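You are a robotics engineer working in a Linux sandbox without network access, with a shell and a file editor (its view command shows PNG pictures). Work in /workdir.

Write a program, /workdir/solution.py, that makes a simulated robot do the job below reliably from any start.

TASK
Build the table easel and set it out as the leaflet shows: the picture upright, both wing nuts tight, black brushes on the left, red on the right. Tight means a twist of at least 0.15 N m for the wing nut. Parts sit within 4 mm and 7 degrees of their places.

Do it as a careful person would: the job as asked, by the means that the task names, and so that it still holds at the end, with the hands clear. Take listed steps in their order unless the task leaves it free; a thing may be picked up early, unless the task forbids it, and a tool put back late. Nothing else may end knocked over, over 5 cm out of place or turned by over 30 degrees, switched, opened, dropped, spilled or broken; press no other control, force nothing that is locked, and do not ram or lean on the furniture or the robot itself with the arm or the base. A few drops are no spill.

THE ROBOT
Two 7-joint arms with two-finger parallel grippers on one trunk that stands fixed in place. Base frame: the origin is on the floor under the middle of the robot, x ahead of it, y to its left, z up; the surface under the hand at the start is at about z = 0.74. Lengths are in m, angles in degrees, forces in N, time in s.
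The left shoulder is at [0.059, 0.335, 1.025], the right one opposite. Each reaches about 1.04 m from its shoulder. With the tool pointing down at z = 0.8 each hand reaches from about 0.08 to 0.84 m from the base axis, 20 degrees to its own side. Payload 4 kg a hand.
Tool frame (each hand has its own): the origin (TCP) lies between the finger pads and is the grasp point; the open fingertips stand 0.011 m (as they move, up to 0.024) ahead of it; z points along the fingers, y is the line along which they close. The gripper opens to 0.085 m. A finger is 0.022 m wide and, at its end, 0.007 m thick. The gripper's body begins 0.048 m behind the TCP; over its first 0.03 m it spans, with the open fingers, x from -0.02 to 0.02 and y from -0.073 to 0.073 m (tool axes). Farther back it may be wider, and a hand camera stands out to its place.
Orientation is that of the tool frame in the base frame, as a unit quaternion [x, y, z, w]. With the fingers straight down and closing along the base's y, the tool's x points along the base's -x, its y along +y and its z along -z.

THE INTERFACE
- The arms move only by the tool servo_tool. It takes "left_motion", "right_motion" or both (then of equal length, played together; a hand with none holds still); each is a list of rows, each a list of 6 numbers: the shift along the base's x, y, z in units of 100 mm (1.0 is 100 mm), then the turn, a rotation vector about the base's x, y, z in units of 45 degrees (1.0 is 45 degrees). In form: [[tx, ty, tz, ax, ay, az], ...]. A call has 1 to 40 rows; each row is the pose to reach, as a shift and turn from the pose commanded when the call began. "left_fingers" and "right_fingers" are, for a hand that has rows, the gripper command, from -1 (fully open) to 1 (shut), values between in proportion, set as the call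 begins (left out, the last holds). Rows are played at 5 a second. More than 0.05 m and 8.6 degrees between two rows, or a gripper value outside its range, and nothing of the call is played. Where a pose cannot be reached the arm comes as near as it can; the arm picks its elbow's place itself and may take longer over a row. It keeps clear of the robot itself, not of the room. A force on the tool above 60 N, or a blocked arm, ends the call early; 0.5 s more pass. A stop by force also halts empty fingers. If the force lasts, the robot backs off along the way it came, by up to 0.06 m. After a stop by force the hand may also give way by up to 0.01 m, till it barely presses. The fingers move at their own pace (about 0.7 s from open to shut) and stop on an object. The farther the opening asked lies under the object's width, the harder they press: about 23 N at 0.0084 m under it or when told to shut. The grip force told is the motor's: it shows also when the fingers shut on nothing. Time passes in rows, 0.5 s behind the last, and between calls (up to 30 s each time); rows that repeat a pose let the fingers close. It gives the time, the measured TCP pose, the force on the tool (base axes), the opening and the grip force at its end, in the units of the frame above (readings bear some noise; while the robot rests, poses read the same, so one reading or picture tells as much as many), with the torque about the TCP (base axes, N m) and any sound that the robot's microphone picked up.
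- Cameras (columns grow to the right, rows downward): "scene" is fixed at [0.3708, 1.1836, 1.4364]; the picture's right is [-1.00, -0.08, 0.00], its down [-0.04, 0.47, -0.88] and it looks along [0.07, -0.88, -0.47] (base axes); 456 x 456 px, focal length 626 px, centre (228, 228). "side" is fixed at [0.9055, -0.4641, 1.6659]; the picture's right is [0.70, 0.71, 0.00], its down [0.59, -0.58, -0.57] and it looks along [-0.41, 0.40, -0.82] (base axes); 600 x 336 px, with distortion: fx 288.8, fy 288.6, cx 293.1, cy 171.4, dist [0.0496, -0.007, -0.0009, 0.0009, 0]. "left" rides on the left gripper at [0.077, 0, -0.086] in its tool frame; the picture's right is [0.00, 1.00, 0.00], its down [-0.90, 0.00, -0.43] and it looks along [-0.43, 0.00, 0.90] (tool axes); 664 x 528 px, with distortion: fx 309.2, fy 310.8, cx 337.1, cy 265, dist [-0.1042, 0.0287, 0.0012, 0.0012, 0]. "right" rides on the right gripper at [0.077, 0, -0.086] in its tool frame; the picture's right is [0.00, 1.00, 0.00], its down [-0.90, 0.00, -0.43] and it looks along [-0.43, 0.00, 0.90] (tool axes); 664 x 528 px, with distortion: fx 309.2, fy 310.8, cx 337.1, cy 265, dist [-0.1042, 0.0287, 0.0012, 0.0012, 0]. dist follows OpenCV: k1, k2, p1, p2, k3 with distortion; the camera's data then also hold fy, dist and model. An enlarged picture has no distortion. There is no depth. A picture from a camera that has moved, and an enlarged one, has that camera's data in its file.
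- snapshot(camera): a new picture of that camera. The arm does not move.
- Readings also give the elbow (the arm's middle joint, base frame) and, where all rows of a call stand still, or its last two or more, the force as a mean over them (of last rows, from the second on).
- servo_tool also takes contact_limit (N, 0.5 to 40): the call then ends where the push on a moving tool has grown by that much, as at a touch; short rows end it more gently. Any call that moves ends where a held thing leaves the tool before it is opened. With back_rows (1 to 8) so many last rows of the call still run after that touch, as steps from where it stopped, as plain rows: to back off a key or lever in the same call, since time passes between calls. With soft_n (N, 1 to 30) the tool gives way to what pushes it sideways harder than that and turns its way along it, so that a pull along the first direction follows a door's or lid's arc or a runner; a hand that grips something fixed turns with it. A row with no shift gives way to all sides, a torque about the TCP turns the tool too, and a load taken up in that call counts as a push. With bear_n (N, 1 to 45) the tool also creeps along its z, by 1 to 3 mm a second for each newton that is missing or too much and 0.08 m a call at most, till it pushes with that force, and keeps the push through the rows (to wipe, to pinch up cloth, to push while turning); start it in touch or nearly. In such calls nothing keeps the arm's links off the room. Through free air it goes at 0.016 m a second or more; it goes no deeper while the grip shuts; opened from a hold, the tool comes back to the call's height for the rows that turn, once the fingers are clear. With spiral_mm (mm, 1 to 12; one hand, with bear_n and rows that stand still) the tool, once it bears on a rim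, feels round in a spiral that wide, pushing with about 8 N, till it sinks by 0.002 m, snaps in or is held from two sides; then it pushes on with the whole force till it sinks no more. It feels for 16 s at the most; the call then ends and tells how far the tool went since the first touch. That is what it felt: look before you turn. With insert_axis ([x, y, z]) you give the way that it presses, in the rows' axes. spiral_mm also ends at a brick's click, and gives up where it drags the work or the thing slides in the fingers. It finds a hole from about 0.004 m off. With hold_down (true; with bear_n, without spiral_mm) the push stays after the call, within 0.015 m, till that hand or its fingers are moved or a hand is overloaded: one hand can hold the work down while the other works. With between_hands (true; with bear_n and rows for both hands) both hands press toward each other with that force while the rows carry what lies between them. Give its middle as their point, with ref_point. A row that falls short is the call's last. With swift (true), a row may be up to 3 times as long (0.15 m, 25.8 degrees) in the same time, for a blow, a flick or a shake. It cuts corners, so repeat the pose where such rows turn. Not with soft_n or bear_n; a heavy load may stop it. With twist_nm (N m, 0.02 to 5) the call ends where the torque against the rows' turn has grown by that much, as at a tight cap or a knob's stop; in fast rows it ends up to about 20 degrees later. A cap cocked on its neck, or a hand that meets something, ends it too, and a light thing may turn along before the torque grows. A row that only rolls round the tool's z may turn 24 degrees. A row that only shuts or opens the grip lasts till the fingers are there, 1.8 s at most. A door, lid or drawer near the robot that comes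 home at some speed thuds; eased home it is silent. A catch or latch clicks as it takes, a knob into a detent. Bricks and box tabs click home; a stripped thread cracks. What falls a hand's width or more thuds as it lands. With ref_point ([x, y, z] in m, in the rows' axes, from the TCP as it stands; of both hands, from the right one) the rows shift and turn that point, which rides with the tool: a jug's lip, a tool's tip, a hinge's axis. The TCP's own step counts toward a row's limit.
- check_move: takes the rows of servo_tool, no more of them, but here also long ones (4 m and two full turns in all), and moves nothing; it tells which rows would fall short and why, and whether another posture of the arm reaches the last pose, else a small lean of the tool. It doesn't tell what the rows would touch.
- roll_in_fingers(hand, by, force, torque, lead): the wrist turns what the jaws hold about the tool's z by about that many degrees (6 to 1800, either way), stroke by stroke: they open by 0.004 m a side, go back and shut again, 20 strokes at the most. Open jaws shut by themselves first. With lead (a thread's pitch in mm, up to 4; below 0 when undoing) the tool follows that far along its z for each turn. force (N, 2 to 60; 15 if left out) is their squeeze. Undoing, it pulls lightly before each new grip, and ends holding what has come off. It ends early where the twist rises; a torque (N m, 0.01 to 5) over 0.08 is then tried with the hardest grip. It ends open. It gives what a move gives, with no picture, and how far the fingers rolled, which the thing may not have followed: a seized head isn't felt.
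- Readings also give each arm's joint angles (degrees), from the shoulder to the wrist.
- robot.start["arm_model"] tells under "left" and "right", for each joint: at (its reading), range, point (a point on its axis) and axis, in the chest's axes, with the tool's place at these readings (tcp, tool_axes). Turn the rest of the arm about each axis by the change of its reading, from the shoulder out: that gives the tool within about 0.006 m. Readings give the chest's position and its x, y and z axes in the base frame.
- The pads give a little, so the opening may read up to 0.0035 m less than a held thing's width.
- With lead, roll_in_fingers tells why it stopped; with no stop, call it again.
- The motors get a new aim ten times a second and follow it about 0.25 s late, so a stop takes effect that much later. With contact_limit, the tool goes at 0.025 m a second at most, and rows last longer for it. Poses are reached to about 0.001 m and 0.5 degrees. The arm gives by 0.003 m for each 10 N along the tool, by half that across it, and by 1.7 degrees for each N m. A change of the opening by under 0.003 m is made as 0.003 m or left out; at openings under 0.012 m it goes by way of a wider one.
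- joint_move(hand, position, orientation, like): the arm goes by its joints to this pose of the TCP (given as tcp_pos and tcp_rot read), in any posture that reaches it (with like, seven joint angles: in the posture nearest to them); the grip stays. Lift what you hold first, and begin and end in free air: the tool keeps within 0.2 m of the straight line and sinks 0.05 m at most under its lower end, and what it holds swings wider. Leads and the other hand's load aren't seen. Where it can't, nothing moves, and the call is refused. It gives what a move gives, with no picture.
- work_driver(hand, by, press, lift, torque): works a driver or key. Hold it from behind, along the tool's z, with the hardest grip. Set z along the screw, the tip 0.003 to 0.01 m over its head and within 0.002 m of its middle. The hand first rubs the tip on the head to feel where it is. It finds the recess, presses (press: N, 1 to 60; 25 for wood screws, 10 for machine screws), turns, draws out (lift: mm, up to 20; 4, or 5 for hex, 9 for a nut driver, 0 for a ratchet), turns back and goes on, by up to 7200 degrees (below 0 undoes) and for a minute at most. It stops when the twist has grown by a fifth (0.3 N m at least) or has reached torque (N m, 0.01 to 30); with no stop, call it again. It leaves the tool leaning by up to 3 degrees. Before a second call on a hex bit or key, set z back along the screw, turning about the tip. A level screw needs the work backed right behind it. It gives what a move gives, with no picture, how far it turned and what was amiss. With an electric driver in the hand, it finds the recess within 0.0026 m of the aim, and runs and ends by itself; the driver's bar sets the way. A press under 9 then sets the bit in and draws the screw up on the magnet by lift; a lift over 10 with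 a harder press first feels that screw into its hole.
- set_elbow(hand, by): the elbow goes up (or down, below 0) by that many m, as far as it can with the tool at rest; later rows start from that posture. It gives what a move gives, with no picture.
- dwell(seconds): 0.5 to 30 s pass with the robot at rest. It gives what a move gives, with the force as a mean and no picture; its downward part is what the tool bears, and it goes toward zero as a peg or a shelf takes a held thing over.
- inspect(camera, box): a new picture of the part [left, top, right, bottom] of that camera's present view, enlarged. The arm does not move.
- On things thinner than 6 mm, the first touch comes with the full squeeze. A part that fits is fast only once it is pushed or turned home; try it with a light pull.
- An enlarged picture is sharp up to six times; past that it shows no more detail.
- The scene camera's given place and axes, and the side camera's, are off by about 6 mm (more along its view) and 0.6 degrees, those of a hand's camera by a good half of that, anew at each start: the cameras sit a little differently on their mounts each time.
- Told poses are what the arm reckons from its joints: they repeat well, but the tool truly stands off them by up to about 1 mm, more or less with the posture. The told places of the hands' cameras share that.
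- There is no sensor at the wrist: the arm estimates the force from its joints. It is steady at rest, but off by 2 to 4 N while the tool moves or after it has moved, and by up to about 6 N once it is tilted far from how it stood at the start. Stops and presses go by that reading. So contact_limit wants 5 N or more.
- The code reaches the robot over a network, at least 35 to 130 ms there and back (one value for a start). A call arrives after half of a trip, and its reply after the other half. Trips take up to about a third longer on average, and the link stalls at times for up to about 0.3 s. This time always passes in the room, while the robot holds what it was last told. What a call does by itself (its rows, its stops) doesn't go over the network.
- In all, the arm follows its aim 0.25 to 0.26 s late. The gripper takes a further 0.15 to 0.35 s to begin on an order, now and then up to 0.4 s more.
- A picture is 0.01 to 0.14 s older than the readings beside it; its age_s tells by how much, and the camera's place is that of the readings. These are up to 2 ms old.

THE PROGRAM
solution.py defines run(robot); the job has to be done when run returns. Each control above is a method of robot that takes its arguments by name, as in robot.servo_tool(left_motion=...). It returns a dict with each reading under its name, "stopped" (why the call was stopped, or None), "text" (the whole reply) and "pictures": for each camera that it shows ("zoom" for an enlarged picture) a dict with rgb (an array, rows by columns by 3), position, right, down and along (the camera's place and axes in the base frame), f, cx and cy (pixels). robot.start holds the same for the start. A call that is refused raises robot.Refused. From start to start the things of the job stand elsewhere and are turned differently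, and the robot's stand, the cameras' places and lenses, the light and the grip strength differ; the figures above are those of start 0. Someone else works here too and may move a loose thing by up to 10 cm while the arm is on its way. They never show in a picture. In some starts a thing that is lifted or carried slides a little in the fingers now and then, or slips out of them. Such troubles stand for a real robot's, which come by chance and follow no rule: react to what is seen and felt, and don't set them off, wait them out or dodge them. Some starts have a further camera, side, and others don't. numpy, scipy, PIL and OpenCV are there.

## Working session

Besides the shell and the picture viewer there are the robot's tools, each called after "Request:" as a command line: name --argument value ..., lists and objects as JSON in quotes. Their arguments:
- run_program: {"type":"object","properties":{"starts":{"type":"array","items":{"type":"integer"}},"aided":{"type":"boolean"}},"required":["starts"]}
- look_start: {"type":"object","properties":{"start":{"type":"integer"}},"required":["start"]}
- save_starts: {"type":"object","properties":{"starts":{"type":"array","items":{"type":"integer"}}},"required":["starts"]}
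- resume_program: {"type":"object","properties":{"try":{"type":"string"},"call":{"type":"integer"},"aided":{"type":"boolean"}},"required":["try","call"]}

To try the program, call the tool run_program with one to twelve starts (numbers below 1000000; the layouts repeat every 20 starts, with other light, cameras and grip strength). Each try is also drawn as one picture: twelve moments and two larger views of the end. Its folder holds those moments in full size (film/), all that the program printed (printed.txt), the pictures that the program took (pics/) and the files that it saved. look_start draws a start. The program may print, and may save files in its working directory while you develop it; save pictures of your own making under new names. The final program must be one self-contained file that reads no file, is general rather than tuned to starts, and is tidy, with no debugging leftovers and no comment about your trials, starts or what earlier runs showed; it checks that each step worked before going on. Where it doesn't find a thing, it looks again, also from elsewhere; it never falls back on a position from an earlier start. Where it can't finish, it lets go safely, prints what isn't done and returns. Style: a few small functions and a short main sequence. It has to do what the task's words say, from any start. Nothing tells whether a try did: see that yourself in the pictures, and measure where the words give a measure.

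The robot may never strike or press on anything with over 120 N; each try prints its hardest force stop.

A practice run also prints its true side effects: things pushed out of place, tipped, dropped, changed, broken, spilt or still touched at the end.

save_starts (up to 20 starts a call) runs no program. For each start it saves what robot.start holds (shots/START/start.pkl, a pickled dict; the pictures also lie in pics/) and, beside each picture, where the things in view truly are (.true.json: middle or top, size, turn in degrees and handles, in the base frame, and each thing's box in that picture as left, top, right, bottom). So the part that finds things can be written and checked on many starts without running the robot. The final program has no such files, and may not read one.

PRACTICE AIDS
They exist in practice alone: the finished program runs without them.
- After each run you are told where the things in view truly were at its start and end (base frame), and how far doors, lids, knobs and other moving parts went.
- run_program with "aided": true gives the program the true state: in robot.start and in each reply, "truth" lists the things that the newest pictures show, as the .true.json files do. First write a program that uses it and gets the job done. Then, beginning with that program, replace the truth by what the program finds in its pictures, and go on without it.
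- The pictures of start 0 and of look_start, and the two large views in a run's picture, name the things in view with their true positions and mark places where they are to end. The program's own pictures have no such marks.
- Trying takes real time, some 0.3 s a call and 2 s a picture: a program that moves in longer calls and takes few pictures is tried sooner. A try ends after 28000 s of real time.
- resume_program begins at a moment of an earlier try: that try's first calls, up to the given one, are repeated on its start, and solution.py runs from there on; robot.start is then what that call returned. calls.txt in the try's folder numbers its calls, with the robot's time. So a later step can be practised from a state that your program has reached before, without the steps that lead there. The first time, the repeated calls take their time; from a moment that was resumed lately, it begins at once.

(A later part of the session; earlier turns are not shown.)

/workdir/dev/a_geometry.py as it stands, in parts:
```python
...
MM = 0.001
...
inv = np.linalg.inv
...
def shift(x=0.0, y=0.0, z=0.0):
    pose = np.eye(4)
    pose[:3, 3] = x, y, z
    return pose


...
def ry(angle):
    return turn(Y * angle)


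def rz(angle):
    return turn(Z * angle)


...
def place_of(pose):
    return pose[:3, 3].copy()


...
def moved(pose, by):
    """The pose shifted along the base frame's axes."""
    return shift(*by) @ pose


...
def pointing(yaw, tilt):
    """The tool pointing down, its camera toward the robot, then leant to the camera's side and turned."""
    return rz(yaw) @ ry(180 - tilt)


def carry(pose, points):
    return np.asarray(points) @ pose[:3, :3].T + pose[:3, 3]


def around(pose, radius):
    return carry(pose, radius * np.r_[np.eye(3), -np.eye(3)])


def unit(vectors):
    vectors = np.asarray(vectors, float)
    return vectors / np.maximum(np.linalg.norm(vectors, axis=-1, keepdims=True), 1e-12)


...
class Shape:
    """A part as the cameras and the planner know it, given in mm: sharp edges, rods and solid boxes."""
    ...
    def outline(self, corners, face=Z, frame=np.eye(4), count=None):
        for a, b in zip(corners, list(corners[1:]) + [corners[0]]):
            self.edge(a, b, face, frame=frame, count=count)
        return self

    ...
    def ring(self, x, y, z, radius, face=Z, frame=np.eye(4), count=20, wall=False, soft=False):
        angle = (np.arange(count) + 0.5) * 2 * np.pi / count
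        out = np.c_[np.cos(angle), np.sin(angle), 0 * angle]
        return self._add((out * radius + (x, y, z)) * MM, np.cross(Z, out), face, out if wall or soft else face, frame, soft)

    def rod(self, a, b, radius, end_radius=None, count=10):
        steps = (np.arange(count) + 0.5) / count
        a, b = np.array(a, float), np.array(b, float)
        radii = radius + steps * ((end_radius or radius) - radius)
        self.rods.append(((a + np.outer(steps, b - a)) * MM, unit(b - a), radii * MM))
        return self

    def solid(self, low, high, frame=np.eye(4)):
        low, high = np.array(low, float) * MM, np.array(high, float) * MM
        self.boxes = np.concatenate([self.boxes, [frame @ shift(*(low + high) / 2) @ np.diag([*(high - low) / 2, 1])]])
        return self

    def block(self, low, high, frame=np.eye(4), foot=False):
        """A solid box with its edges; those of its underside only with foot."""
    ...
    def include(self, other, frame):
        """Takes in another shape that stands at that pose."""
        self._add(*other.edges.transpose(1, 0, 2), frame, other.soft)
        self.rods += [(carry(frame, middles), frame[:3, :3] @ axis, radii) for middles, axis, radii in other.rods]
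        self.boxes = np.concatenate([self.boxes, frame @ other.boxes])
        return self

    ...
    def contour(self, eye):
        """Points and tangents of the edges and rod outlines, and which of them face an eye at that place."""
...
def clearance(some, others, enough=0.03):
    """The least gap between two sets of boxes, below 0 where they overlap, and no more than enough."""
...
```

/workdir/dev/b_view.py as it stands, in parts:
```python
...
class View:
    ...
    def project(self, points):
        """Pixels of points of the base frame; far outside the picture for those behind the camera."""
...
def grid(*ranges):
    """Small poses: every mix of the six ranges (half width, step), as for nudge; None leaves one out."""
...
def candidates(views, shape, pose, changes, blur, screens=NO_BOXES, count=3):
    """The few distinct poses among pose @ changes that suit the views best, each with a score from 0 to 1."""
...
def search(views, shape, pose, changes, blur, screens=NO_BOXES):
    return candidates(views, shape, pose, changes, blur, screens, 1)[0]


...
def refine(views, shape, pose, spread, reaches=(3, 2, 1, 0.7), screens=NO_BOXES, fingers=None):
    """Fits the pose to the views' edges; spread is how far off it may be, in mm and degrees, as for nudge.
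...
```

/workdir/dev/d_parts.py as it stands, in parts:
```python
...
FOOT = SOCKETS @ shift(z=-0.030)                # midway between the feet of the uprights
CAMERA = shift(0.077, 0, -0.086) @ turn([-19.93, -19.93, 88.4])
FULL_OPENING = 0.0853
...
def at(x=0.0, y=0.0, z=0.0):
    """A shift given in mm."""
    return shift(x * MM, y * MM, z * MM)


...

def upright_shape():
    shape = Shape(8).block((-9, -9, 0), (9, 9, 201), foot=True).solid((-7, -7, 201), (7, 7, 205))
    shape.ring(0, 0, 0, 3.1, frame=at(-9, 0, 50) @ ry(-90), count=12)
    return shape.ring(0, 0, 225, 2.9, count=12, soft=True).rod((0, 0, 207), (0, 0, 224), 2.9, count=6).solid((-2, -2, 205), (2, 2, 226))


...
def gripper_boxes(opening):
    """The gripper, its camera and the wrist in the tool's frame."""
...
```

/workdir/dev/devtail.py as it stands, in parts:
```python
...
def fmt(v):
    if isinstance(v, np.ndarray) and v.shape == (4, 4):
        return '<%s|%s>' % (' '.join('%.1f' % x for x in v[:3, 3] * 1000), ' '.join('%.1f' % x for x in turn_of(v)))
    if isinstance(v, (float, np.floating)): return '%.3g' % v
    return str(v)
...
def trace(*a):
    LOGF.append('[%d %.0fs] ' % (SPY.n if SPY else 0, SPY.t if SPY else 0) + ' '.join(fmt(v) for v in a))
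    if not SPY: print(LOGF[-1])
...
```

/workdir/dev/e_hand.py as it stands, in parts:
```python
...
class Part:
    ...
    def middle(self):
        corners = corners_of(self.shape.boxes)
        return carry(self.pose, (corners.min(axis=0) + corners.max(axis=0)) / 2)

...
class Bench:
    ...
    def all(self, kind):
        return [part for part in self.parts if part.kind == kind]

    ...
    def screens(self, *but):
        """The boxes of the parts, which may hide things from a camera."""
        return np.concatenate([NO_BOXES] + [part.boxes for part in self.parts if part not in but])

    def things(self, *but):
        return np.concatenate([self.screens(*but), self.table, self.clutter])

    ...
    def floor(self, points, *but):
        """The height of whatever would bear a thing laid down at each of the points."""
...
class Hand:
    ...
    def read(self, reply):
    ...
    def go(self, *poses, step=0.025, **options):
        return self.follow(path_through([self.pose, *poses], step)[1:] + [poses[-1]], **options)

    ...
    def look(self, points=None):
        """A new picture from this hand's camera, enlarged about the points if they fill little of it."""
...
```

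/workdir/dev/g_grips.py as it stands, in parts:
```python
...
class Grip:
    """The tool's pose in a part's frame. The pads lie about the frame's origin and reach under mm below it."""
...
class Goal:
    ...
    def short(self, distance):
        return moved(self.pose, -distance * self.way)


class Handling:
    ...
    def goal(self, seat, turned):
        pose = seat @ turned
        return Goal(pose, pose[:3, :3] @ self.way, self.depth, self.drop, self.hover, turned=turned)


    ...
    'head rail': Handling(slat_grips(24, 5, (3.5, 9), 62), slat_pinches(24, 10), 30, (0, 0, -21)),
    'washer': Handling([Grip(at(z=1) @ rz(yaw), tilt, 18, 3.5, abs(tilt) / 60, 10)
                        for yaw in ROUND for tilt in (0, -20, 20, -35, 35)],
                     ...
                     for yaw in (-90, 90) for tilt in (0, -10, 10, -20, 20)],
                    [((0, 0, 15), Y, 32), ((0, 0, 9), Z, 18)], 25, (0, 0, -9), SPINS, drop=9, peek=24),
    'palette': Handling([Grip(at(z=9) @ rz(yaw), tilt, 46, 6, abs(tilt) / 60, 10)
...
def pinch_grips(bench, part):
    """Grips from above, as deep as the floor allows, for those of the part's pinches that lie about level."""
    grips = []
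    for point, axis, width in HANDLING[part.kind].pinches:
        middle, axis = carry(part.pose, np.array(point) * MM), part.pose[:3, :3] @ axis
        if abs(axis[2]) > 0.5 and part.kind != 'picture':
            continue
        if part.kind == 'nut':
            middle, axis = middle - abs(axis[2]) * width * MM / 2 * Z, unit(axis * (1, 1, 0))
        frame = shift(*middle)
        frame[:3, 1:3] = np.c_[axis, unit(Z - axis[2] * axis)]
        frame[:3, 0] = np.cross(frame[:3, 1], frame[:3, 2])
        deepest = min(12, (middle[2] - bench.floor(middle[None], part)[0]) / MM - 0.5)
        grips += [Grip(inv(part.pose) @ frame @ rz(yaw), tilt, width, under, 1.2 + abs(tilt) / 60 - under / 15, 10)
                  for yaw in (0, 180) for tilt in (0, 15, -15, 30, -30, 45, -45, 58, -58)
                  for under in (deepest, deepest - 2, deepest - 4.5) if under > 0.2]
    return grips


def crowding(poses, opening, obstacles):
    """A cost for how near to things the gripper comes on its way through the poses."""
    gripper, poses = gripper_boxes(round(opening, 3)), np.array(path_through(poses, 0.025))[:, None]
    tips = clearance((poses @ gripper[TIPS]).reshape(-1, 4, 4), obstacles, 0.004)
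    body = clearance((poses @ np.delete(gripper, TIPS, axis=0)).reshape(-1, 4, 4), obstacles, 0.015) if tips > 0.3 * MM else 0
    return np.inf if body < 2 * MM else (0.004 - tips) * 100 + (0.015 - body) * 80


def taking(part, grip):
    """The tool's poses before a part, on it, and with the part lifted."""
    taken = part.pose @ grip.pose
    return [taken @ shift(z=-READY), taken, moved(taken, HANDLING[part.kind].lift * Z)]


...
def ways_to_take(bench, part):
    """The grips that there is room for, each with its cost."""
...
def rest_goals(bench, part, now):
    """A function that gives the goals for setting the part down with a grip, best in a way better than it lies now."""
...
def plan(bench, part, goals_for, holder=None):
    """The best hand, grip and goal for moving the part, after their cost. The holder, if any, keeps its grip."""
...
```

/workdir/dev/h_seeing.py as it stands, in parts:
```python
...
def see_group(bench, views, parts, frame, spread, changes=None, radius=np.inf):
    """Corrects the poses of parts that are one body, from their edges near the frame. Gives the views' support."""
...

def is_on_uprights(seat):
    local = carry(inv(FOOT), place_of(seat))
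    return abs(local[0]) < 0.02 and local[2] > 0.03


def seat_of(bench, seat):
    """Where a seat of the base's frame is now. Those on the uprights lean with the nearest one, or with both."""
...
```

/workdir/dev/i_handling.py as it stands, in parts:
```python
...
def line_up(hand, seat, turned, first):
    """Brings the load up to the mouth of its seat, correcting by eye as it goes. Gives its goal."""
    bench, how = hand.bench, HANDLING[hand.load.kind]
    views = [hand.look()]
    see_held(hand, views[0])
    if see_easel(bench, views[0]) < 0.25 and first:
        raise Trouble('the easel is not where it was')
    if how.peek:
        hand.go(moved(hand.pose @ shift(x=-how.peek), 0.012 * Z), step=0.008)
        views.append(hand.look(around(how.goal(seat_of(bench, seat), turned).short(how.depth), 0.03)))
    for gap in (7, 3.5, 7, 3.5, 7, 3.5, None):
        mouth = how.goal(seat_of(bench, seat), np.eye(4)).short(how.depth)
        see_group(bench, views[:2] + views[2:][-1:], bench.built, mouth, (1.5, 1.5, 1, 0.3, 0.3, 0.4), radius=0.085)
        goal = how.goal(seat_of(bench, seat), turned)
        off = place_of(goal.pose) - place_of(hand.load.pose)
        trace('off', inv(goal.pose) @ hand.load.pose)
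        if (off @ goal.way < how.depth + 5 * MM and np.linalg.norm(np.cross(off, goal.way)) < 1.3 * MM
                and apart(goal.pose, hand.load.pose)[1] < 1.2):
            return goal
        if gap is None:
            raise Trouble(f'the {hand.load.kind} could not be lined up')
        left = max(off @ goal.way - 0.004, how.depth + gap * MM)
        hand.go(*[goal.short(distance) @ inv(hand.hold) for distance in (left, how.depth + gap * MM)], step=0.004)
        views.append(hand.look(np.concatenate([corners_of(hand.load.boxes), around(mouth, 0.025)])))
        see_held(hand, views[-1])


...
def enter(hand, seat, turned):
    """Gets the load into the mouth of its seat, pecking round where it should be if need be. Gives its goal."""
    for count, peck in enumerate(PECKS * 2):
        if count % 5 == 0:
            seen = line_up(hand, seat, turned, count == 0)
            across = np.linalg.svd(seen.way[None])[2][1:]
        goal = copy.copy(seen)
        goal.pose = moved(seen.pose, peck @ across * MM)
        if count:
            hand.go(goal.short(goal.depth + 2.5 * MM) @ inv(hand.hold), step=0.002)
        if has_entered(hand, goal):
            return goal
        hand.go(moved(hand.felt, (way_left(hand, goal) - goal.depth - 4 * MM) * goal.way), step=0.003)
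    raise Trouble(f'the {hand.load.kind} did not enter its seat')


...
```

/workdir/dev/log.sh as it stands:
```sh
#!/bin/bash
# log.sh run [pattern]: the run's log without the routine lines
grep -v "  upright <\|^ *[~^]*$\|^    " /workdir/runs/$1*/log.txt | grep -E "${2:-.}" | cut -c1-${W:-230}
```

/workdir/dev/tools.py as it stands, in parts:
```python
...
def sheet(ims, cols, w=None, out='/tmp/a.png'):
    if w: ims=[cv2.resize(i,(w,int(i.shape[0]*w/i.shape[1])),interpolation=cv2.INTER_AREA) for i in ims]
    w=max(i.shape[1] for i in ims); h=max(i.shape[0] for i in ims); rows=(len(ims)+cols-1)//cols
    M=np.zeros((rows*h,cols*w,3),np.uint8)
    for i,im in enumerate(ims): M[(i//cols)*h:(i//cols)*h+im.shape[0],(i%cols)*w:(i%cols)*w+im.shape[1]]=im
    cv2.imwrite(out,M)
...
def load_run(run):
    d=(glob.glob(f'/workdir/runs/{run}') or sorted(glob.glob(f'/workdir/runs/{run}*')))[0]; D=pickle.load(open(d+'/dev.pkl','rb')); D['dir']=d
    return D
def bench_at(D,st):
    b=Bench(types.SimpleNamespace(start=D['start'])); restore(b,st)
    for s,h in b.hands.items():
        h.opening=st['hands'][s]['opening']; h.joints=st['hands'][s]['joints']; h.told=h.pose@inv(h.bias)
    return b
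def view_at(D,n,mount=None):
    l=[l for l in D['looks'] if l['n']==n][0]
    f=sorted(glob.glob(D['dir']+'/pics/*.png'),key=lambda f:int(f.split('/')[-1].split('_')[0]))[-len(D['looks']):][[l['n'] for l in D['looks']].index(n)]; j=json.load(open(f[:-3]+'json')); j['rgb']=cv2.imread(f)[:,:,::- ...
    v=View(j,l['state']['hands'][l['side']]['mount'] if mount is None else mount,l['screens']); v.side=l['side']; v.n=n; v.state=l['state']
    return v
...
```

View /tmp/a.png

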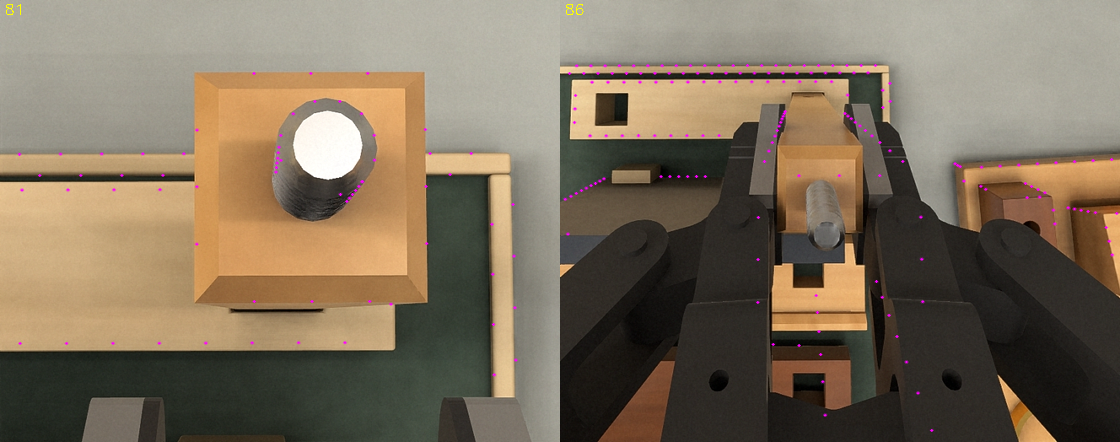

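```bash
cd /workdir; cat > /tmp/t.py <<'E'
exec(open('/workdir/dev/tools.py').read())
D=load_run('023_start0'); v=view_at(D,86); b=bench_at(D,v.state); h=b.hands['left']; p=h.load
print(fmt(p.pose), fmt(h.pose))
for pose,s in candidates([v],p.shape,p.pose,grid((8,1),None,(40,1),None,(8,1)),1.0,b.screens(p),4):
    q,su=refine([v],p.shape,pose,(2,.5,3,.5,3,.5),screens=b.screens(p)); print(fmt(inv(p.pose)@q),s,su,fmt(q))
E
python3 /tmp/t.py; dev/log.sh 023_start12 "plan|TROUBLE|held.*>.*>|seated|hold|shove|gripped|checkpoint done|\*  *servo_tool [^s]|recognise" | cut -c1-170 | awk 'NR<=60'
```

```text
<656.5 306.3 791.1|0.1 0.0 0.8> <648.3 305.4 930.7|-173.6 -1.3 -46.4>
<-2.0 -0.0 -34.8|0.1 4.3 -0.1> 0.868169 0.5416666666666666 <654.5 306.3 756.4|0.2 4.4 0.7>
<7.9 -0.0 -14.9|-0.3 0.0 -0.2> 0.8638754 0.6551724137931034 <664.4 306.4 776.3|-0.1 0.1 0.6>
<0.4 -0.4 -22.4|-0.1 -1.5 -0.2> 0.8622481 0.6617647058823529 <656.9 305.9 768.7|0.0 -1.4 0.6>
<11.0 -0.3 -28.0|0.0 -0.1 -0.2> 0.85895854 0.6875 <667.5 306.2 763.1|0.2 -0.1 0.6>
[64 125s] plan upright 2.14 26 left <-8.3 0.0 164.4|-0.0 150.0 0.0> <0.0 0.0 0.0|0.0 0.0 0.0>
[64 125s] plan upright 1.61 26 left <0.0 8.3 164.4|110.4 -110.4 29.6> <0.0 0.0 0.0|0.0 0.0 0.0>
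[71 145s] gripped 18.2 18 [ 0.2 -1.1  3.2]
[85 170s] seated upright <-0.2 0.9 0.1|0.3 -0.4 0.2> 0.583
[85 170s] === checkpoint done upright True
[85 170s] plan upright 1.45 26 left <0.0 8.3 164.4|110.4 -110.4 29.6> <0.0 0.0 0.0|0.0 0.0 0.0>
[91 182s] gripped 18.2 18 [-1.5 -2.1  3.9]
[106 204s] seated upright <1.9 -1.6 -4.9|-0.1 -0.3 0.3> 0.833
[106 204s] === checkpoint done upright True
[106 204s] plan peg 6.66 101 left <-22.9 6.3 17.2|-3.8 162.7 -28.7> <0.0 0.0 0.0|0.0 0.0 0.0>
[106 204s] plan peg 11.4 101 left <-22.9 0.0 18.3|0.0 165.0 0.0> <0.0 0.0 0.0|-30.0 0.0 0.0>
[112 222s] gripped 13.9 14 [ 0.1 -0.3  2.4]
[119 238s] hold 2.41 <-15.0 -92.1 43.6|0.0 179.8 7.9> [-5.3 -2.3 35. ] <-1.8 0.4 -1.1|-0.0 -0.5 -0.1>
[120 238s] held peg <-0.2 0.1 0.2|-0.2 -0.0 -0.6> 0.797 <-1.2 -0.0 1.5|-0.2 -0.5 -0.9> 0.875
[132 251s] shove -1.96 7.38 [-0.14 -0.08 -0.62] [ 0.19 -0.75  1.19]
[149 271s] shove 0.116 13.8 [-0.05 -0.19 -0.15] [0.36 2.53 0.78]
[154 277s] seated peg <-0.0 -0.0 0.0|-0.0 -0.0 0.0> 0
[154 277s] === checkpoint done peg True
[154 277s] plan peg 8.23 101 left <-22.9 6.3 17.2|-3.8 162.7 -28.7> <0.0 0.0 0.0|0.0 0.0 0.0>
[161 293s] gripped 13.9 14 [ 0.4 -2.   1.2]
[163 294s] held peg <-0.2 -0.0 0.1|-0.0 -0.3 -0.2> 0.708 <-3.0 -0.1 6.4|-0.1 -7.7 -0.4> 0.821
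[173 318s] hold 3.14 <45.0 -141.9 79.8|-107.3 107.3 33.8> [-6.9  0.5 36.3] <0.1 -0.2 -1.5|0.2 -0.4 -0.2>
[174 318s] held peg <-0.5 -0.0 0.3|-0.2 0.2 -0.6> 0.828 <-1.9 -0.1 2.2|-0.2 -0.1 -0.9> 0.875
[185 330s] shove -1.09 7.15 [-0.17 -0.55 -0.6 ] [-0.38  1.28 -2.35]
[204 354s] shove 0.292 18.4 [-0.18  0.09 -0.91] [-0.68 -2.69 -2.16]
[209 360s] seated peg <0.3 -0.6 0.3|0.0 0.2 0.0> 1
[209 360s] === checkpoint done peg True
[209 360s] plan ledge 3.47 2 left <-0.0 88.2 24.9|105.4 105.4 -36.3> <0.0 0.0 0.0|0.0 0.0 0.0>
[221 388s] gripped 47.9 48 [-0.5 -3.6  3. ]
[236 420s] seated ledge <-0.1 -0.0 0.0|-0.3 1.2 -0.1> 0.941
[236 420s] === checkpoint done ledge True
[236 420s] plan picture 1 26 left <-0.0 4.4 111.3|119.3 119.3 -15.7> <-0.1 0.0 0.9|0.0 -9.0 0.0>
[242 431s] gripped 11.9 12 [ 2.2 -1.6  2.4]
[255 450s] seated picture <0.6 -0.0 -1.3|-0.0 0.0 -0.7> 0.784
[255 450s] === checkpoint done picture True
[255 450s] plan clamp bar 2.73 26 left <-0.0 77.7 23.8|98.9 98.9 -44.0> <0.0 0.0 0.0|0.0 0.0 0.0>
[261 464s] gripped 47.9 48 [-0.8 -1.2  4.8]
[263 466s] held clamp bar <-0.2 0.0 -0.3|-0.3 -0.4 -0.3> 0.845 <-0.1 0.0 -0.5|-0.5 -0.8 -0.4> 0.935
[302 530s] seated clamp bar <0.3 -1.4 -0.7|0.1 -0.7 -0.6> 0.845
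[302 530s] === checkpoint done clamp bar True
[302 530s] plan head rail 3.63 26 right <0.0 -6.3 22.2|-116.4 -116.4 -20.5> <0.0 0.0 0.0|0.0 0.0 0.0>
[309 548s] gripped 24.1 24 [ 0.8  2.9 -0.8]
[334 585s] seated head rail <-0.1 -0.4 0.5|0.9 0.3 -0.0> 0.888
[334 585s] === checkpoint done head rail True
[334 585s] plan washer 2.08 42 right <0.0 -2.1 24.0|-116.4 -116.4 -20.5> <0.0 0.0 0.0|0.0 0.0 0.0>
[334 585s] plan washer 1.54 42 right <0.0 -2.1 24.0|-116.4 -116.4 -20.5> <0.0 0.0 0.0|0.0 0.0 0.0>
[340 600s] gripped 18.2 18 [ 0.8  1.8 -2. ]
[451 778s] held washer <-0.3 0.2 -0.2|-0.1 -0.1 -0.0> 0.75 <-1.0 0.1 3.6|-0.0 -8.8 -0.0> 0.827
[463 794s] seated washer <-0.0 -0.1 -0.5|0.5 0.1 0.0> 0.938
[463 794s] === checkpoint done washer True
[463 794s] plan washer 2.3 42 right <0.0 -2.1 24.0|-116.4 -116.4 -20.5> <0.0 0.0 0.0|0.0 0.0 0.0>
[469 807s] gripped 18.2 18 [-0.3  1.8  0.4]
[495 841s] held washer <0.1 0.3 0.2|-0.0 -0.1 -0.0> 0.596 <0.6 0.3 0.8|0.0 -3.7 -0.0> 0.654
[525 883s] held washer <-0.0 -0.0 0.1|0.0 -0.0 0.0> 0.75 <-2.4 -0.0 -1.6|-0.0 14.9 -0.0> 1
[574 954s] held washer <-0.6 -0.0 -0.2|0.0 -0.2 0.0> 0.404 <-1.9 0.0 0.0|0.0 -1.9 0.0> 0.596
[578 959s] held washer <-0.3 0.0 -0.1|0.0 -0.3 -0.0> 0.519 <-11.7 -0.0 6.4|0.1 28.8 -0.0> 0.904
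[609 1015s] TROUBLE washer the washer did not go home
[610 1017s] plan washer 6.1 19 right <0.1 22.1 23.2|114.9 114.9 -22.7> <566.4 -201.0 740.0|0.0 0.0 0.0>
[619 1033s] plan washer 2.24 11 right <-0.0 -0.0 24.7|155.9 90.0 -0.0> <0.0 0.0 0.0|0.0 0.0 0.0>
[625 1042s] gripped 0 18 [-0.6  2.2  3.5]
```

```bash
cd /workdir; dev/log.sh 023_start12 | awk -F'[[ ]' '$2>=340 && $2<=400' | cut -c1-150 | grep -v "servo_tool" | head -70; dev/log.sh 023_start5 | awk -F'[[ ]' '$2>=300' | grep -v "servo_tool" | cut -c1-190 | tail -60
```

```text
[340 600s] gripped 18.2 18 [ 0.8  1.8 -2. ]
[342 602s] held washer <-0.2 -0.0 -0.2|0.0 -0.2 0.0> 0.827
[343 607s] === checkpoint hover washer
[344 607s] held washer <-0.3 -0.1 -0.1|-0.1 -0.0 -0.0> 0.962
[344 607s]   group base 9 inf <-1.1 0.1 0.0|0.2 0.6 0.1> 0.573
[344 607s]   group base 9 inf <-0.3 0.0 -0.4|0.0 0.1 -0.0> 0.567
[344 607s]   group upright 8 inf <0.2 0.1 0.0|0.0 -0.1 -0.3> 0.541
[346 609s]   group base 9 0.085 <-0.0 -0.3 1.1|-0.4 -0.9 -0.2> 0.609
[346 609s] off <-2.1 -22.6 25.8|-0.0 0.9 0.2>
[348 612s] held washer <-0.2 -0.0 -0.2|-0.0 -0.1 -0.0> 0.923
[348 612s]   group base 9 0.085 <-0.5 0.5 0.7|-0.1 -1.5 0.1> 0.76
[348 612s] off <1.3 -0.9 17.6|0.4 1.5 -0.4>
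[350 613s] held washer <-0.2 -0.0 -0.2|0.0 -0.1 0.0> 0.923
[350 613s]   group base 9 0.085 <-0.2 0.0 -0.3|0.0 -0.4 0.1> 0.814
[350 613s] off <0.7 -0.1 14.5|-0.2 0.3 -0.2>
[351 617s] feed 9.23 stop [-0.98  2.14 -1.32] <0.5 0.1 9.2|-0.1 0.0 0.0>
[352 619s] feed 9.31 stop [-0.38  1.81 -3.05] <0.4 0.2 9.3|-0.1 0.0 0.0>
[355 624s] feed 9.27 stop [-0.65  3.07 -1.35] <-0.7 -0.1 9.3|-0.1 0.1 0.1>
[356 626s] feed 9.16 stop [-0.83  2.86 -1.38] <0.0 0.1 9.2|-0.0 -0.1 -0.0>
[359 632s] feed 9.49 stop [-1.76  2.   -3.37] <0.6 -0.2 9.5|-0.0 -0.1 -0.0>
[360 634s] feed 9.37 stop [-0.18  2.19  0.02] <-0.2 -0.1 9.4|0.4 -0.1 0.1>
[363 640s] feed 9.15 stop [-0.05  3.42 -1.45] <0.2 0.0 9.1|-0.1 0.4 -0.0>
[364 642s] feed 9.04 stop [-0.02  2.53 -2.47] <-0.3 0.1 9.0|-0.0 -0.1 -0.0>
[367 648s] feed 9.17 stop [-2.49  3.11 -0.62] <-0.1 0.2 9.2|-0.0 -0.1 -0.0>
[368 650s] feed 9.2 stop [-1.29  3.2   0.08] <-0.5 -0.4 9.2|-0.0 -0.1 -0.0>
[370 651s] held washer <-0.3 0.1 -0.2|-0.0 -0.1 -0.0> 0.942
[370 651s]   group base 9 inf <1.1 2.0 0.0|0.3 -0.1 0.2> 0.313
[370 651s]   group base 9 inf <-6.7 -0.0 0.6|-0.0 -0.1 -0.0> 0.445
[370 651s]   group base 9 inf <-6.0 -0.1 0.5|0.0 0.3 -0.0> 0.584
[370 651s]   group upright 8 inf <-0.1 0.1 -0.1|0.1 1.0 -0.9> 0.775
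[372 654s]   group base 9 0.085 <-0.1 0.0 -0.4|-0.2 -0.2 -0.0> 0.686
[372 654s] off <-5.3 -22.2 19.4|-0.4 -3.2 -0.3>
[374 656s] held washer <-0.2 0.0 -0.2|-0.0 -0.2 -0.0> 0.904
[374 656s]   group base 9 0.085 <0.1 0.0 -0.4|-0.1 0.8 0.1> 0.834
[374 656s] off <-0.6 -0.2 18.3|-0.0 -0.5 -0.3>
[376 657s] held washer <-0.2 0.0 -0.2|0.0 -0.3 0.0> 0.923
[376 657s]   group base 9 0.085 <0.1 -0.1 0.1|0.1 0.2 -0.1> 0.825
[376 657s] off <0.1 -0.1 14.1|-0.2 -0.2 -0.2>
[378 661s] feed 10.5 stop [-1.83  0.36 -0.21] <0.2 0.1 10.5|0.3 -0.2 -0.1>
[379 663s] feed 10.5 stop [-2.78  2.09  0.63] <-0.3 -0.2 10.5|0.1 0.3 -0.2>
[382 668s] feed 10.7 stop [ 1.5   2.22 -1.47] <-0.5 0.0 10.7|-0.5 0.2 0.3>
[383 670s] feed 10.7 stop [ 0.63  2.15 -2.59] <0.3 -0.3 10.7|0.2 -0.3 -0.1>
[386 675s] feed 10.5 stop [-0.45  2.47 -2.01] <-0.3 0.4 10.5|0.0 0.2 0.3>
[387 677s] feed 10.5 stop [-0.19  2.59 -1.85] <-0.3 -0.4 10.5|0.3 -0.1 -0.2>
[390 683s] feed 10.6 stop [-2.46  2.92 -2.36] <-0.4 0.1 10.6|-0.4 -0.1 0.3>
[391 685s] feed 10.6 stop [-1.16  1.41 -2.6 ] <-0.4 0.3 10.6|-0.2 -0.1 -0.2>
[394 690s] feed 10.8 stop [-0.46  3.97 -1.58] <1.0 0.0 10.8|0.3 0.0 -0.2>
[395 692s] feed 10.1 stop [-1.55  4.69 -2.43] <-1.1 -0.2 10.1|0.2 0.5 0.3>
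[397 693s] held washer <-0.4 -0.0 -0.2|-0.0 -0.1 -0.0> 0.942
[397 693s]   group base 9 inf <0.2 1.0 0.1|0.2 0.0 0.2> 0.41
[397 693s]   group base 9 inf <3.3 0.0 0.1|0.1 0.0 -0.2> 0.632
[397 693s]   group upright 8 inf <0.0 0.3 0.1|0.1 0.0 0.1> 0.604
[399 695s]   group base 9 0.085 <0.0 0.5 0.1|0.0 0.6 -0.0> 0.71
[399 695s] off <-2.8 -25.1 16.6|-0.0 0.6 0.3>
[360 624s] feed 4.48 None [2.41 0.99 1.64] <1.1 0.2 4.5|0.2 -0.2 -0.2>
[363 626s]   group base 10 inf <0.3 1.2 0.1|0.5 -0.0 -0.1> 0.676
[363 626s]   group base 10 inf <-0.0 0.3 0.1|0.1 0.0 0.1> 0.682
[363 626s]   group upright 9 inf <-0.0 0.5 0.1|0.2 0.0 0.1> 0.864
[363 626s] seated washer <-0.3 -0.1 -0.1|0.2 -0.1 0.0> 0.941
[363 626s] === checkpoint done washer True
[363 626s] plan washer 2.01 45 right <0.0 -2.1 24.0|-116.4 -116.4 -20.5> <0.0 0.0 0.0|0.0 0.0 0.0>
[366 635s]   group washer 1 inf <0.0 -0.5 0.0|-0.0 -0.0 -0.0> 1
[369 639s] gripped 18 18 [ 1.8  2.2 -0.2]
[371 641s] held washer <-0.1 0.0 -0.1|0.0 -0.3 0.0> 0.885
[372 645s] === checkpoint hover washer
[373 645s] held washer <-0.3 -0.0 -0.0|-0.0 -0.0 -0.0> 0.827
[373 645s]   group base 10 inf <-0.6 -0.2 -0.2|0.5 0.0 -0.3> 0.641
[373 645s]   group base 10 inf <-0.0 0.0 -0.0|0.0 0.0 0.0> 0.64
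[373 645s]   group upright 9 inf <-0.2 -0.1 0.0|0.0 0.1 0.4> 0.893
[375 647s]   group base 10 0.085 <-0.0 0.9 0.2|-0.2 0.7 -0.3> 0.796
[375 647s] off <-2.6 -23.5 27.0|0.4 -1.1 0.5>
[377 650s] held washer <-0.1 -0.0 -0.1|0.0 -0.2 0.0> 0.923
[377 650s]   group base 10 0.085 <0.1 -0.1 0.2|-0.0 0.2 -0.0> 0.884
[377 650s] off <0.1 0.4 18.1|0.2 -0.2 -0.0>
[379 651s] held washer <-0.1 -0.0 -0.1|0.0 -0.1 0.0> 0.827
[379 651s]   group base 10 0.085 <0.0 -0.0 0.1|0.0 0.0 -0.0> 0.898
[379 651s] off <-0.1 0.2 14.6|0.2 -0.2 -0.0>
[380 655s] feed 4.57 None [0.97 2.12 1.03] <0.1 0.6 4.6|0.2 0.4 -0.1>
[381 657s] feed 3.55 None [0.78 1.82 0.99] <0.1 0.9 3.6|0.2 0.4 -0.1>
[384 659s]   group base 11 inf <-0.7 -0.0 -0.1|0.3 0.3 0.2> 0.343
[384 659s]   group base 11 inf <3.4 -0.2 -1.6|-0.1 -0.2 -0.0> 0.642
[384 659s]   group upright 10 inf <-0.1 -0.0 -0.1|-0.0 0.0 -0.0> 0.779
[384 659s] seated washer <-0.2 0.3 0.3|0.7 -0.6 -0.0> 0.979
[384 659s] === checkpoint done washer True
[384 659s]   rectangle <420.0 482.0 740.0|0.0 0.0 0.0> 0.506
[384 659s]   rectangle <464.0 480.0 740.0|0.0 0.0 0.0> 0.443
[384 659s]   rectangle <274.0 -212.0 740.0|0.0 0.0 0.0> 0.442
[384 659s]   rectangle <490.0 482.0 740.0|0.0 0.0 0.0> 0.405
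[395 682s] recognise nut <420.0 482.0 740.0|0.0 0.0 0.0> <400.5 477.9 742.6|-28.4 106.5 49.0> 0.423 0.159 [0.33 0.3  0.4  0.33 0.37 0.32 0.42 0.39 0.38]
[400 693s] recognise nut <464.0 480.0 740.0|0.0 0.0 0.0> <453.6 477.5 741.2|18.0 -8.8 -77.2> 0.46 0.0955 [0.45 0.46 0.42 0.3  0.34 0.26 0.27 0.25 0.29]
[406 705s] recognise nut <274.0 -212.0 740.0|0.0 0.0 0.0> <267.9 -220.7 747.1|-56.2 64.3 29.1> 0.92 0.326 [0.46 0.46 0.38 0.92 0.85 0.91 0.54 0.4  0.73]
[406 705s] plan nut inf 0
[406 705s] plan nut inf 0
[406 705s] TROUBLE nut no grip on the nut is within reach
[406 705s] plan nut inf 0
[406 705s] plan nut inf 0
[406 705s] TROUBLE nut no grip on the nut is within reach
[406 705s] plan nut inf 0
[406 705s] plan nut inf 0
[406 705s] TROUBLE nut no grip on the nut is within reach
[406 705s] plan nut inf 0
[406 705s] plan nut inf 0
[406 705s] TROUBLE nut no grip on the nut is within reach
[406 705s] plan nut inf 0
[406 705s] plan nut inf 0
[406 705s] TROUBLE nut no grip on the nut is within reach
[406 705s] plan nut inf 0
[406 705s] plan nut inf 0
[406 705s] TROUBLE nut no grip on the nut is within reach
[406 705s] plan nut inf 0
[406 705s] plan nut inf 0
[406 705s] TROUBLE nut no grip on the nut is within reach
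[406 705s] === checkpoint done nut False
[406 705s] real 853 cpu 107
```

```bash
cd /workdir; cat > /tmp/t.py <<'E'
exec(open('/workdir/dev/tools.py').read())
ims=[]
for run,ns,wi in (('023_start12',(346,350,370,376),None),('023_start5',(375,377,379,384),None)):
  D=load_run(run)
  for n in ns:
    v=view_at(D,n); later=[l for l in D['looks'] if l['n']>n]
    b=bench_at(D,v.state); h=b.hands[v.side]
    p=h.load or b.all('washer')[1]
    c=v.project(p.middle[None])[0]; r=24*MM*v.focal[0]/np.linalg.norm(p.middle-place_of(v.pose)); size=320; k=size/(2*r)
    im=cv2.resize(np.ascontiguousarray(v.rgb[:,:,::-1]),None,fx=k,fy=k,interpolation=cv2.INTER_CUBIC)
    for q in b.parts:
        P,T=v.contour(q.shape,q.pose,b.screens(q))
        for u,w in v.project(carry(q.pose,P)): cv2.circle(im,(int(round(((u+.5)*k-.5)*16)),int(round(((w+.5)*k-.5)*16))),14,(255,0,255),-1,cv2.LINE_AA,4)
    im=cv2.getRectSubPix(im,(size,size),tuple(map(float,c*k))); cv2.putText(im,str(n),(4,14),0,.5,(0,255,255),1); ims.append(im)
sheet(ims,4)
E
python3 /tmp/t.py
```

```text
(no output)
```

View /tmp/a.png

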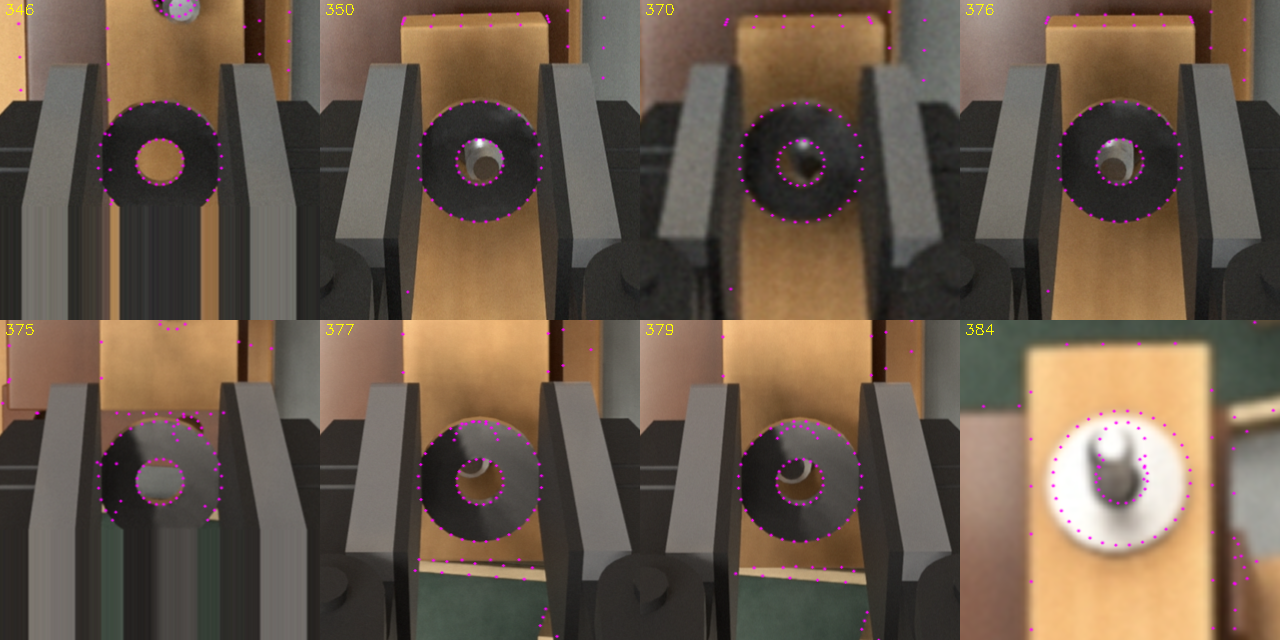

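```bash
cd /workdir; cat > /tmp/t.py <<'E'
exec(open('/workdir/dev/tools.py').read())
D=load_run('023_start5'); b=bench_at(D,D['states'][406]); p=b.all('nut')[0]
print(fmt(p.pose), p.pose[:3,2], b.floor(p.middle[None],p), fmt(b.all('small tray')[0].pose))
print(len(pinch_grips(b,p)), len(ways_to_take(b,p)))
for g in pinch_grips(b,p)[:6]:
    poses=taking(p,g); th=b.things(p)
    print(fmt(poses[1]), clearance(g.pose @ gripper_boxes(round(g.width, 3))[10:], p.shape.boxes), crowding(poses[1:],g.width,th), crowding(poses[:2],g.open,th))
c=b.clutter; near=np.linalg.norm(c[:,:2,3]-p.pose[:2,3],axis=1)<0.12; print(np.c_[c[near][:,:2,3],c[near][:,2,2]]*1000)
E
python3 /tmp/t.py; python3 dev/show.py 023_start5 3 400 all 395p 404p 406p
```

```text
<267.9 -220.7 747.1|-56.2 64.3 29.1> [0.51 0.85 0.1 ] [0.74] <441.0 -290.2 740.1|-0.0 -0.0 0.1>
72 0
<275.6 -207.9 763.7|-85.3 158.5 0.0> 0.03 inf inf
<276.4 -206.7 765.8|-78.9 146.6 10.4> 0.03 inf inf
<274.8 -209.1 765.8|78.9 -146.6 10.4> 0.03 inf inf
<273.9 -210.6 766.1|-72.2 134.2 19.4> 0.03 inf inf
<277.3 -205.3 766.1|72.2 -134.2 19.4> 0.03 inf inf
<270.8 -215.2 764.7|-65.4 121.5 27.1> 0.03 inf inf
[[ 322.5 -292.5   30. ]
 [ 322.5 -277.5   30. ]
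 [ 337.5 -292.5   30. ]
 [ 337.5 -277.5   30. ]
 [ 337.5 -262.5   30. ]]
```

View /tmp/a.png

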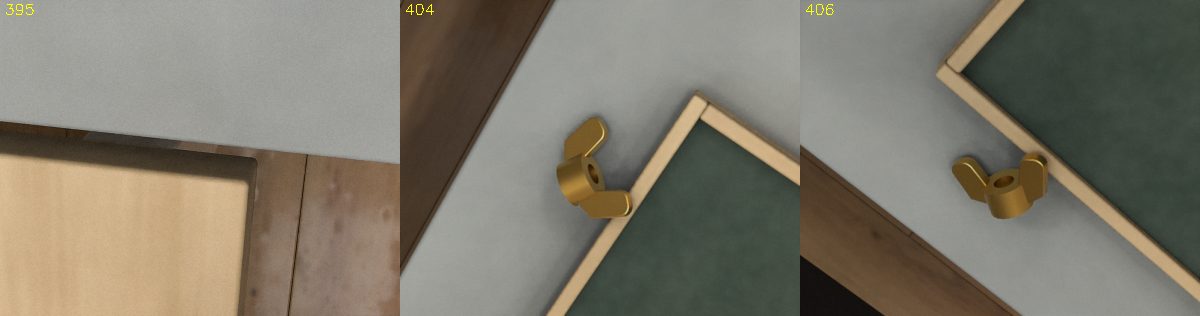

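```bash
cd /workdir
cat > /tmp/t.py <<'E'
exec(open('/workdir/dev/tools.py').read())
ims=[]
for run,ns in (('023_start12',(346,372,399)),('023_start5',(375,))):
  D=load_run(run)
  for n in ns:
    v=view_at(D,n); b=bench_at(D,v.state); h=b.hands[v.side]
    u=min(b.all('upright'),key=lambda p:np.linalg.norm(p.middle-h.load.middle)); m=carry(u.pose,.222*Z)
    c=v.project(m[None])[0]; r=11*MM*v.focal[0]/np.linalg.norm(m-place_of(v.pose)); size=320; k=size/(2*r)
    im=cv2.resize(np.ascontiguousarray(v.rgb[:,:,::-1]),None,fx=k,fy=k,interpolation=cv2.INTER_CUBIC)
    for q in b.parts:
        P,T=v.contour(q.shape,q.pose,b.screens(q))
        for u_,w in v.project(carry(q.pose,P)): cv2.circle(im,(int(round(((u_+.5)*k-.5)*16)),int(round(((w+.5)*k-.5)*16))),14,(255,0,255),-1,cv2.LINE_AA,4)
    im=cv2.getRectSubPix(im,(size,size),tuple(map(float,c*k))); cv2.putText(im,'%d k%.1f'%(n,k),(4,14),0,.5,(0,255,255),1); ims.append(im)
    print(n, unit(carry(inv(u.pose),place_of(v.pose))-.226*Z))
sheet(ims,4)
E
python3 /tmp/t.py
```

```text
346 [-0.01  0.14  0.99]
372 [-0.09  0.16  0.98]
399 [0.   0.13 0.99]
375 [-0.04  0.12  0.99]
```

View /tmp/a.png

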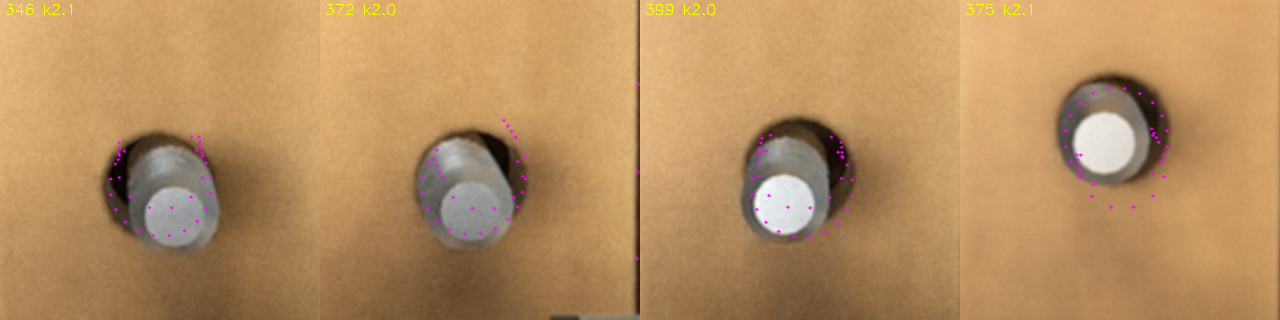

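```bash
cd /workdir; python3 dev/show.py 023_start12 2 640 all 344 370
```

```text
(no output)
```

View /tmp/a.png

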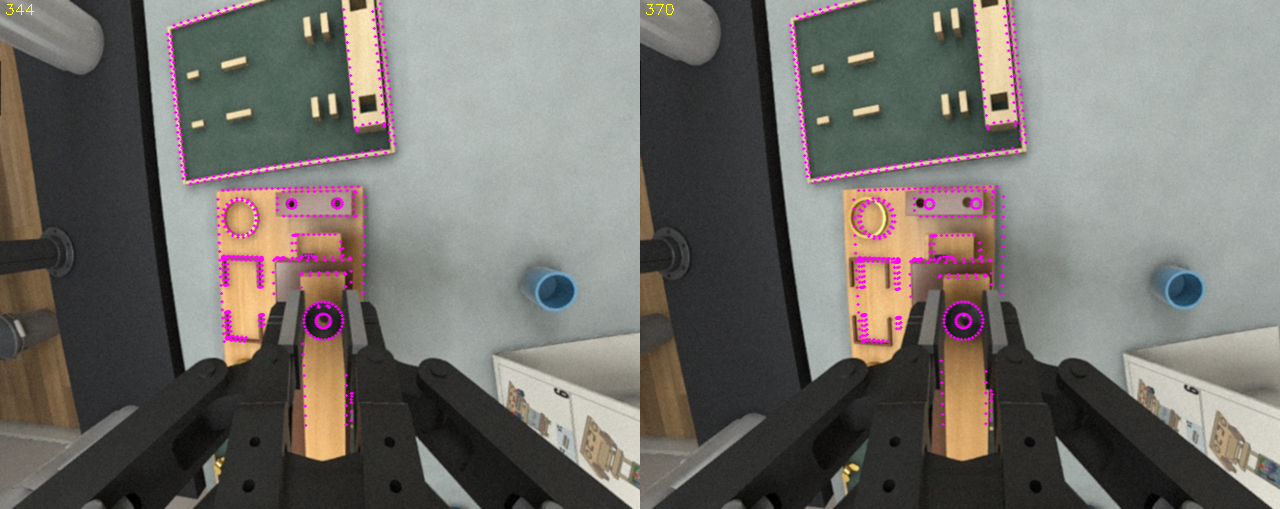

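```bash
cd /workdir; python3 - <<'E'
def sub(f,a,b,c=1):
    s=open(f).read(); assert a in s,(f,a); open(f,'w').write(s.replace(a,b) if c==0 else s.replace(a,b,c))
sub('dev/d_parts.py','''def upright_shape():
    shape = Shape(8).block((-9, -9, 0), (9, 9, 201), foot=True).solid((-7, -7, 201), (7, 7, 205))
    shape.ring(0, 0, 0, 3.1, frame=at(-9, 0, 50) @ ry(-90), count=12)
    return shape.ring(0, 0, 225, 2.9, count=12, soft=True).rod((0, 0, 207), (0, 0, 224), 2.9, count=6).solid((-2, -2, 205), (2, 2, 226))
''','''def stud_shape(count):
    """The screw on top of an upright, about its tip."""
    shape = Shape().ring(0, 0, 0, 2.05, count=count).ring(0, 0, -1, 2.95, count=count, soft=True)
    return shape.rod((0, 0, -10), (0, 0, -1.5), 2.95, count=count // 2).solid((-1.4, -1.4, -21), (1.4, 1.4, 0))


def upright_shape():
    shape = Shape(8).block((-9, -9, 0), (9, 9, 201), foot=True).solid((-7, -7, 201), (7, 7, 205))
    shape.outline([(-7, -7, 205), (7, -7, 205), (7, 7, 205), (-7, 7, 205)])
    return shape.ring(0, 0, 0, 3.1, frame=at(-9, 0, 50) @ ry(-90), count=12).include(stud_shape(8), STUD)
''')
sub('dev/d_parts.py',"CAMERA = shift(","STUD = shift(z=0.226)                           # the tip of an upright's screw\nCAMERA = shift(")
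sub('dev/h_seeing.py','''def is_on_uprights(seat):''','''def see_stud(bench, view, seat):
    """Corrects the pose of the upright under the seat from the tip of its screw, which has play in the head rail."""
    upright = min(bench.all('upright'), key=lambda part: abs(part.seat[1, 3] - seat[1, 3]))
    shape, tip = stud_shape(24), upright.pose @ STUD
    guess = search([view], shape, tip, grid((3, 0.25), (3, 0.25)), 0.3)[0]
    pose, support = refine([view], shape, guess, (1, 1, 0.1, 0, 0, 0), (0.6, 0.4, 0.3))
    trace('  stud', inv(tip) @ pose, support)
    if support > 0.5:
        upright.pose = pose @ inv(STUD)


def is_on_uprights(seat):''')
sub('dev/i_handling.py','''    if how.peek:
        hand.go(moved(hand.pose @ shift(x=-how.peek), 0.012 * Z), step=0.008)
        views.append(hand.look(around(how.goal(seat_of(bench, seat), turned).short(how.depth), 0.03)))
    for gap in (7, 3.5, 7, 3.5, 7, 3.5, None):
        mouth = how.goal(seat_of(bench, seat), np.eye(4)).short(how.depth)
        see_group(bench, views[:2] + views[2:][-1:], bench.built, mouth, (1.5, 1.5, 1, 0.3, 0.3, 0.4), radius=0.085)
''','''    mouth, near = how.goal(seat_of(bench, seat), np.eye(4)).short(how.depth), (1.5, 1.5, 1, 0.04, 0.04, 0.4)
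    if how.peek:
        hand.go(moved(hand.pose @ shift(x=-how.peek), 0.012 * Z), step=0.008)
        views.append(hand.look(around(mouth, 0.03)))
        see_group(bench, views, bench.built, mouth, near, radius=0.085)
        see_stud(bench, views[1], seat)
    for gap in (7, 3.5, 7, 3.5, 7, 3.5, None):
        if not how.peek:
            see_group(bench, views[:2] + views[2:][-1:], bench.built, mouth, near, radius=0.085)
''')
sub('dev/i_handling.py',"if count % 5 == 0:","if count % 3 == 0:")
sub('dev/g_grips.py',"1.2 + abs(tilt) / 60 - under / 15, 10)","2.5 + abs(tilt) / 60 - under / 15, 10)")
sub('dev/g_grips.py',"[((0, 0, 15), Y, 32), ((0, 0, 9), Z, 18)], 25","[((0, 0, 15), Y, 32), ((0, -10, 9), Z, 18), ((0, 10, 9), Z, 18)], 25")
sub('dev/g_grips.py',"""        if part.kind == 'nut':
            middle, axis = middle - abs(axis[2]) * width * MM / 2 * Z, unit(axis * (1, 1, 0))""","""        if part.kind == 'nut':
            middle, axis = middle - abs(axis[2]) * width * MM / 2 * Z, unit(axis * (1, 1, 0))""")
sub('dev/g_grips.py',"Grip(at(z=1) @ rz(yaw), tilt, 18, 3.5, abs(tilt) / 60, 10)","Grip(at(z=1) @ rz(yaw), tilt, 18, 3.5, abs(tilt + 25) / 40, 10)")
E
cat > /tmp/t.py <<'E'
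exec(open('/workdir/dev/tools.py').read())
for run,ns in (('023_start12',(346,372,399)),('023_start5',(375,))):
  D=load_run(run)
  for n in ns:
    v=view_at(D,n); b=bench_at(D,v.state); h=b.hands[v.side]
    u=min(b.all('upright'),key=lambda p:np.linalg.norm(p.middle-h.load.middle)); see_stud(b,v,u.seat)
D=load_run('023_start5'); b=bench_at(D,D['states'][406]); p=b.all('nut')[0]
w=ways_to_take(b,p); print(len(w)); t=time.time()
r=plan(b,p,rest_goals(b,p,p.pose)); print(time.time()-t, fmt(r[3].pose), fmt(p.pose@r[2].pose))
print(fmt(pointing(0,-20)@CAMERA))
E
python3 /tmp/t.py
```

```text
[0 0s]   stud <0.9 -3.1 0.0|0.0 0.0 -0.0> 0.985
[0 0s]   stud <-0.9 -2.7 0.0|0.0 -0.0 -0.0> 0.969
[0 0s]   stud <-1.0 -2.4 0.0|0.0 -0.0 0.0> 1
[0 0s]   stud <-1.2 1.8 0.0|0.0 -0.0 -0.0> 0.956
16
[0 0s] plan nut 10.7 64 right <-23.8 3.3 11.5|-87.6 43.9 -37.8> <339.8 -104.5 747.0|-77.2 55.1 55.1>
3.592122793197632 <339.8 -104.5 747.0|-77.2 55.1 55.1> <262.1 -206.4 768.7|-168.3 46.6 22.2>
<-42.9 0.0 107.1|124.5 124.5 5.9>
```

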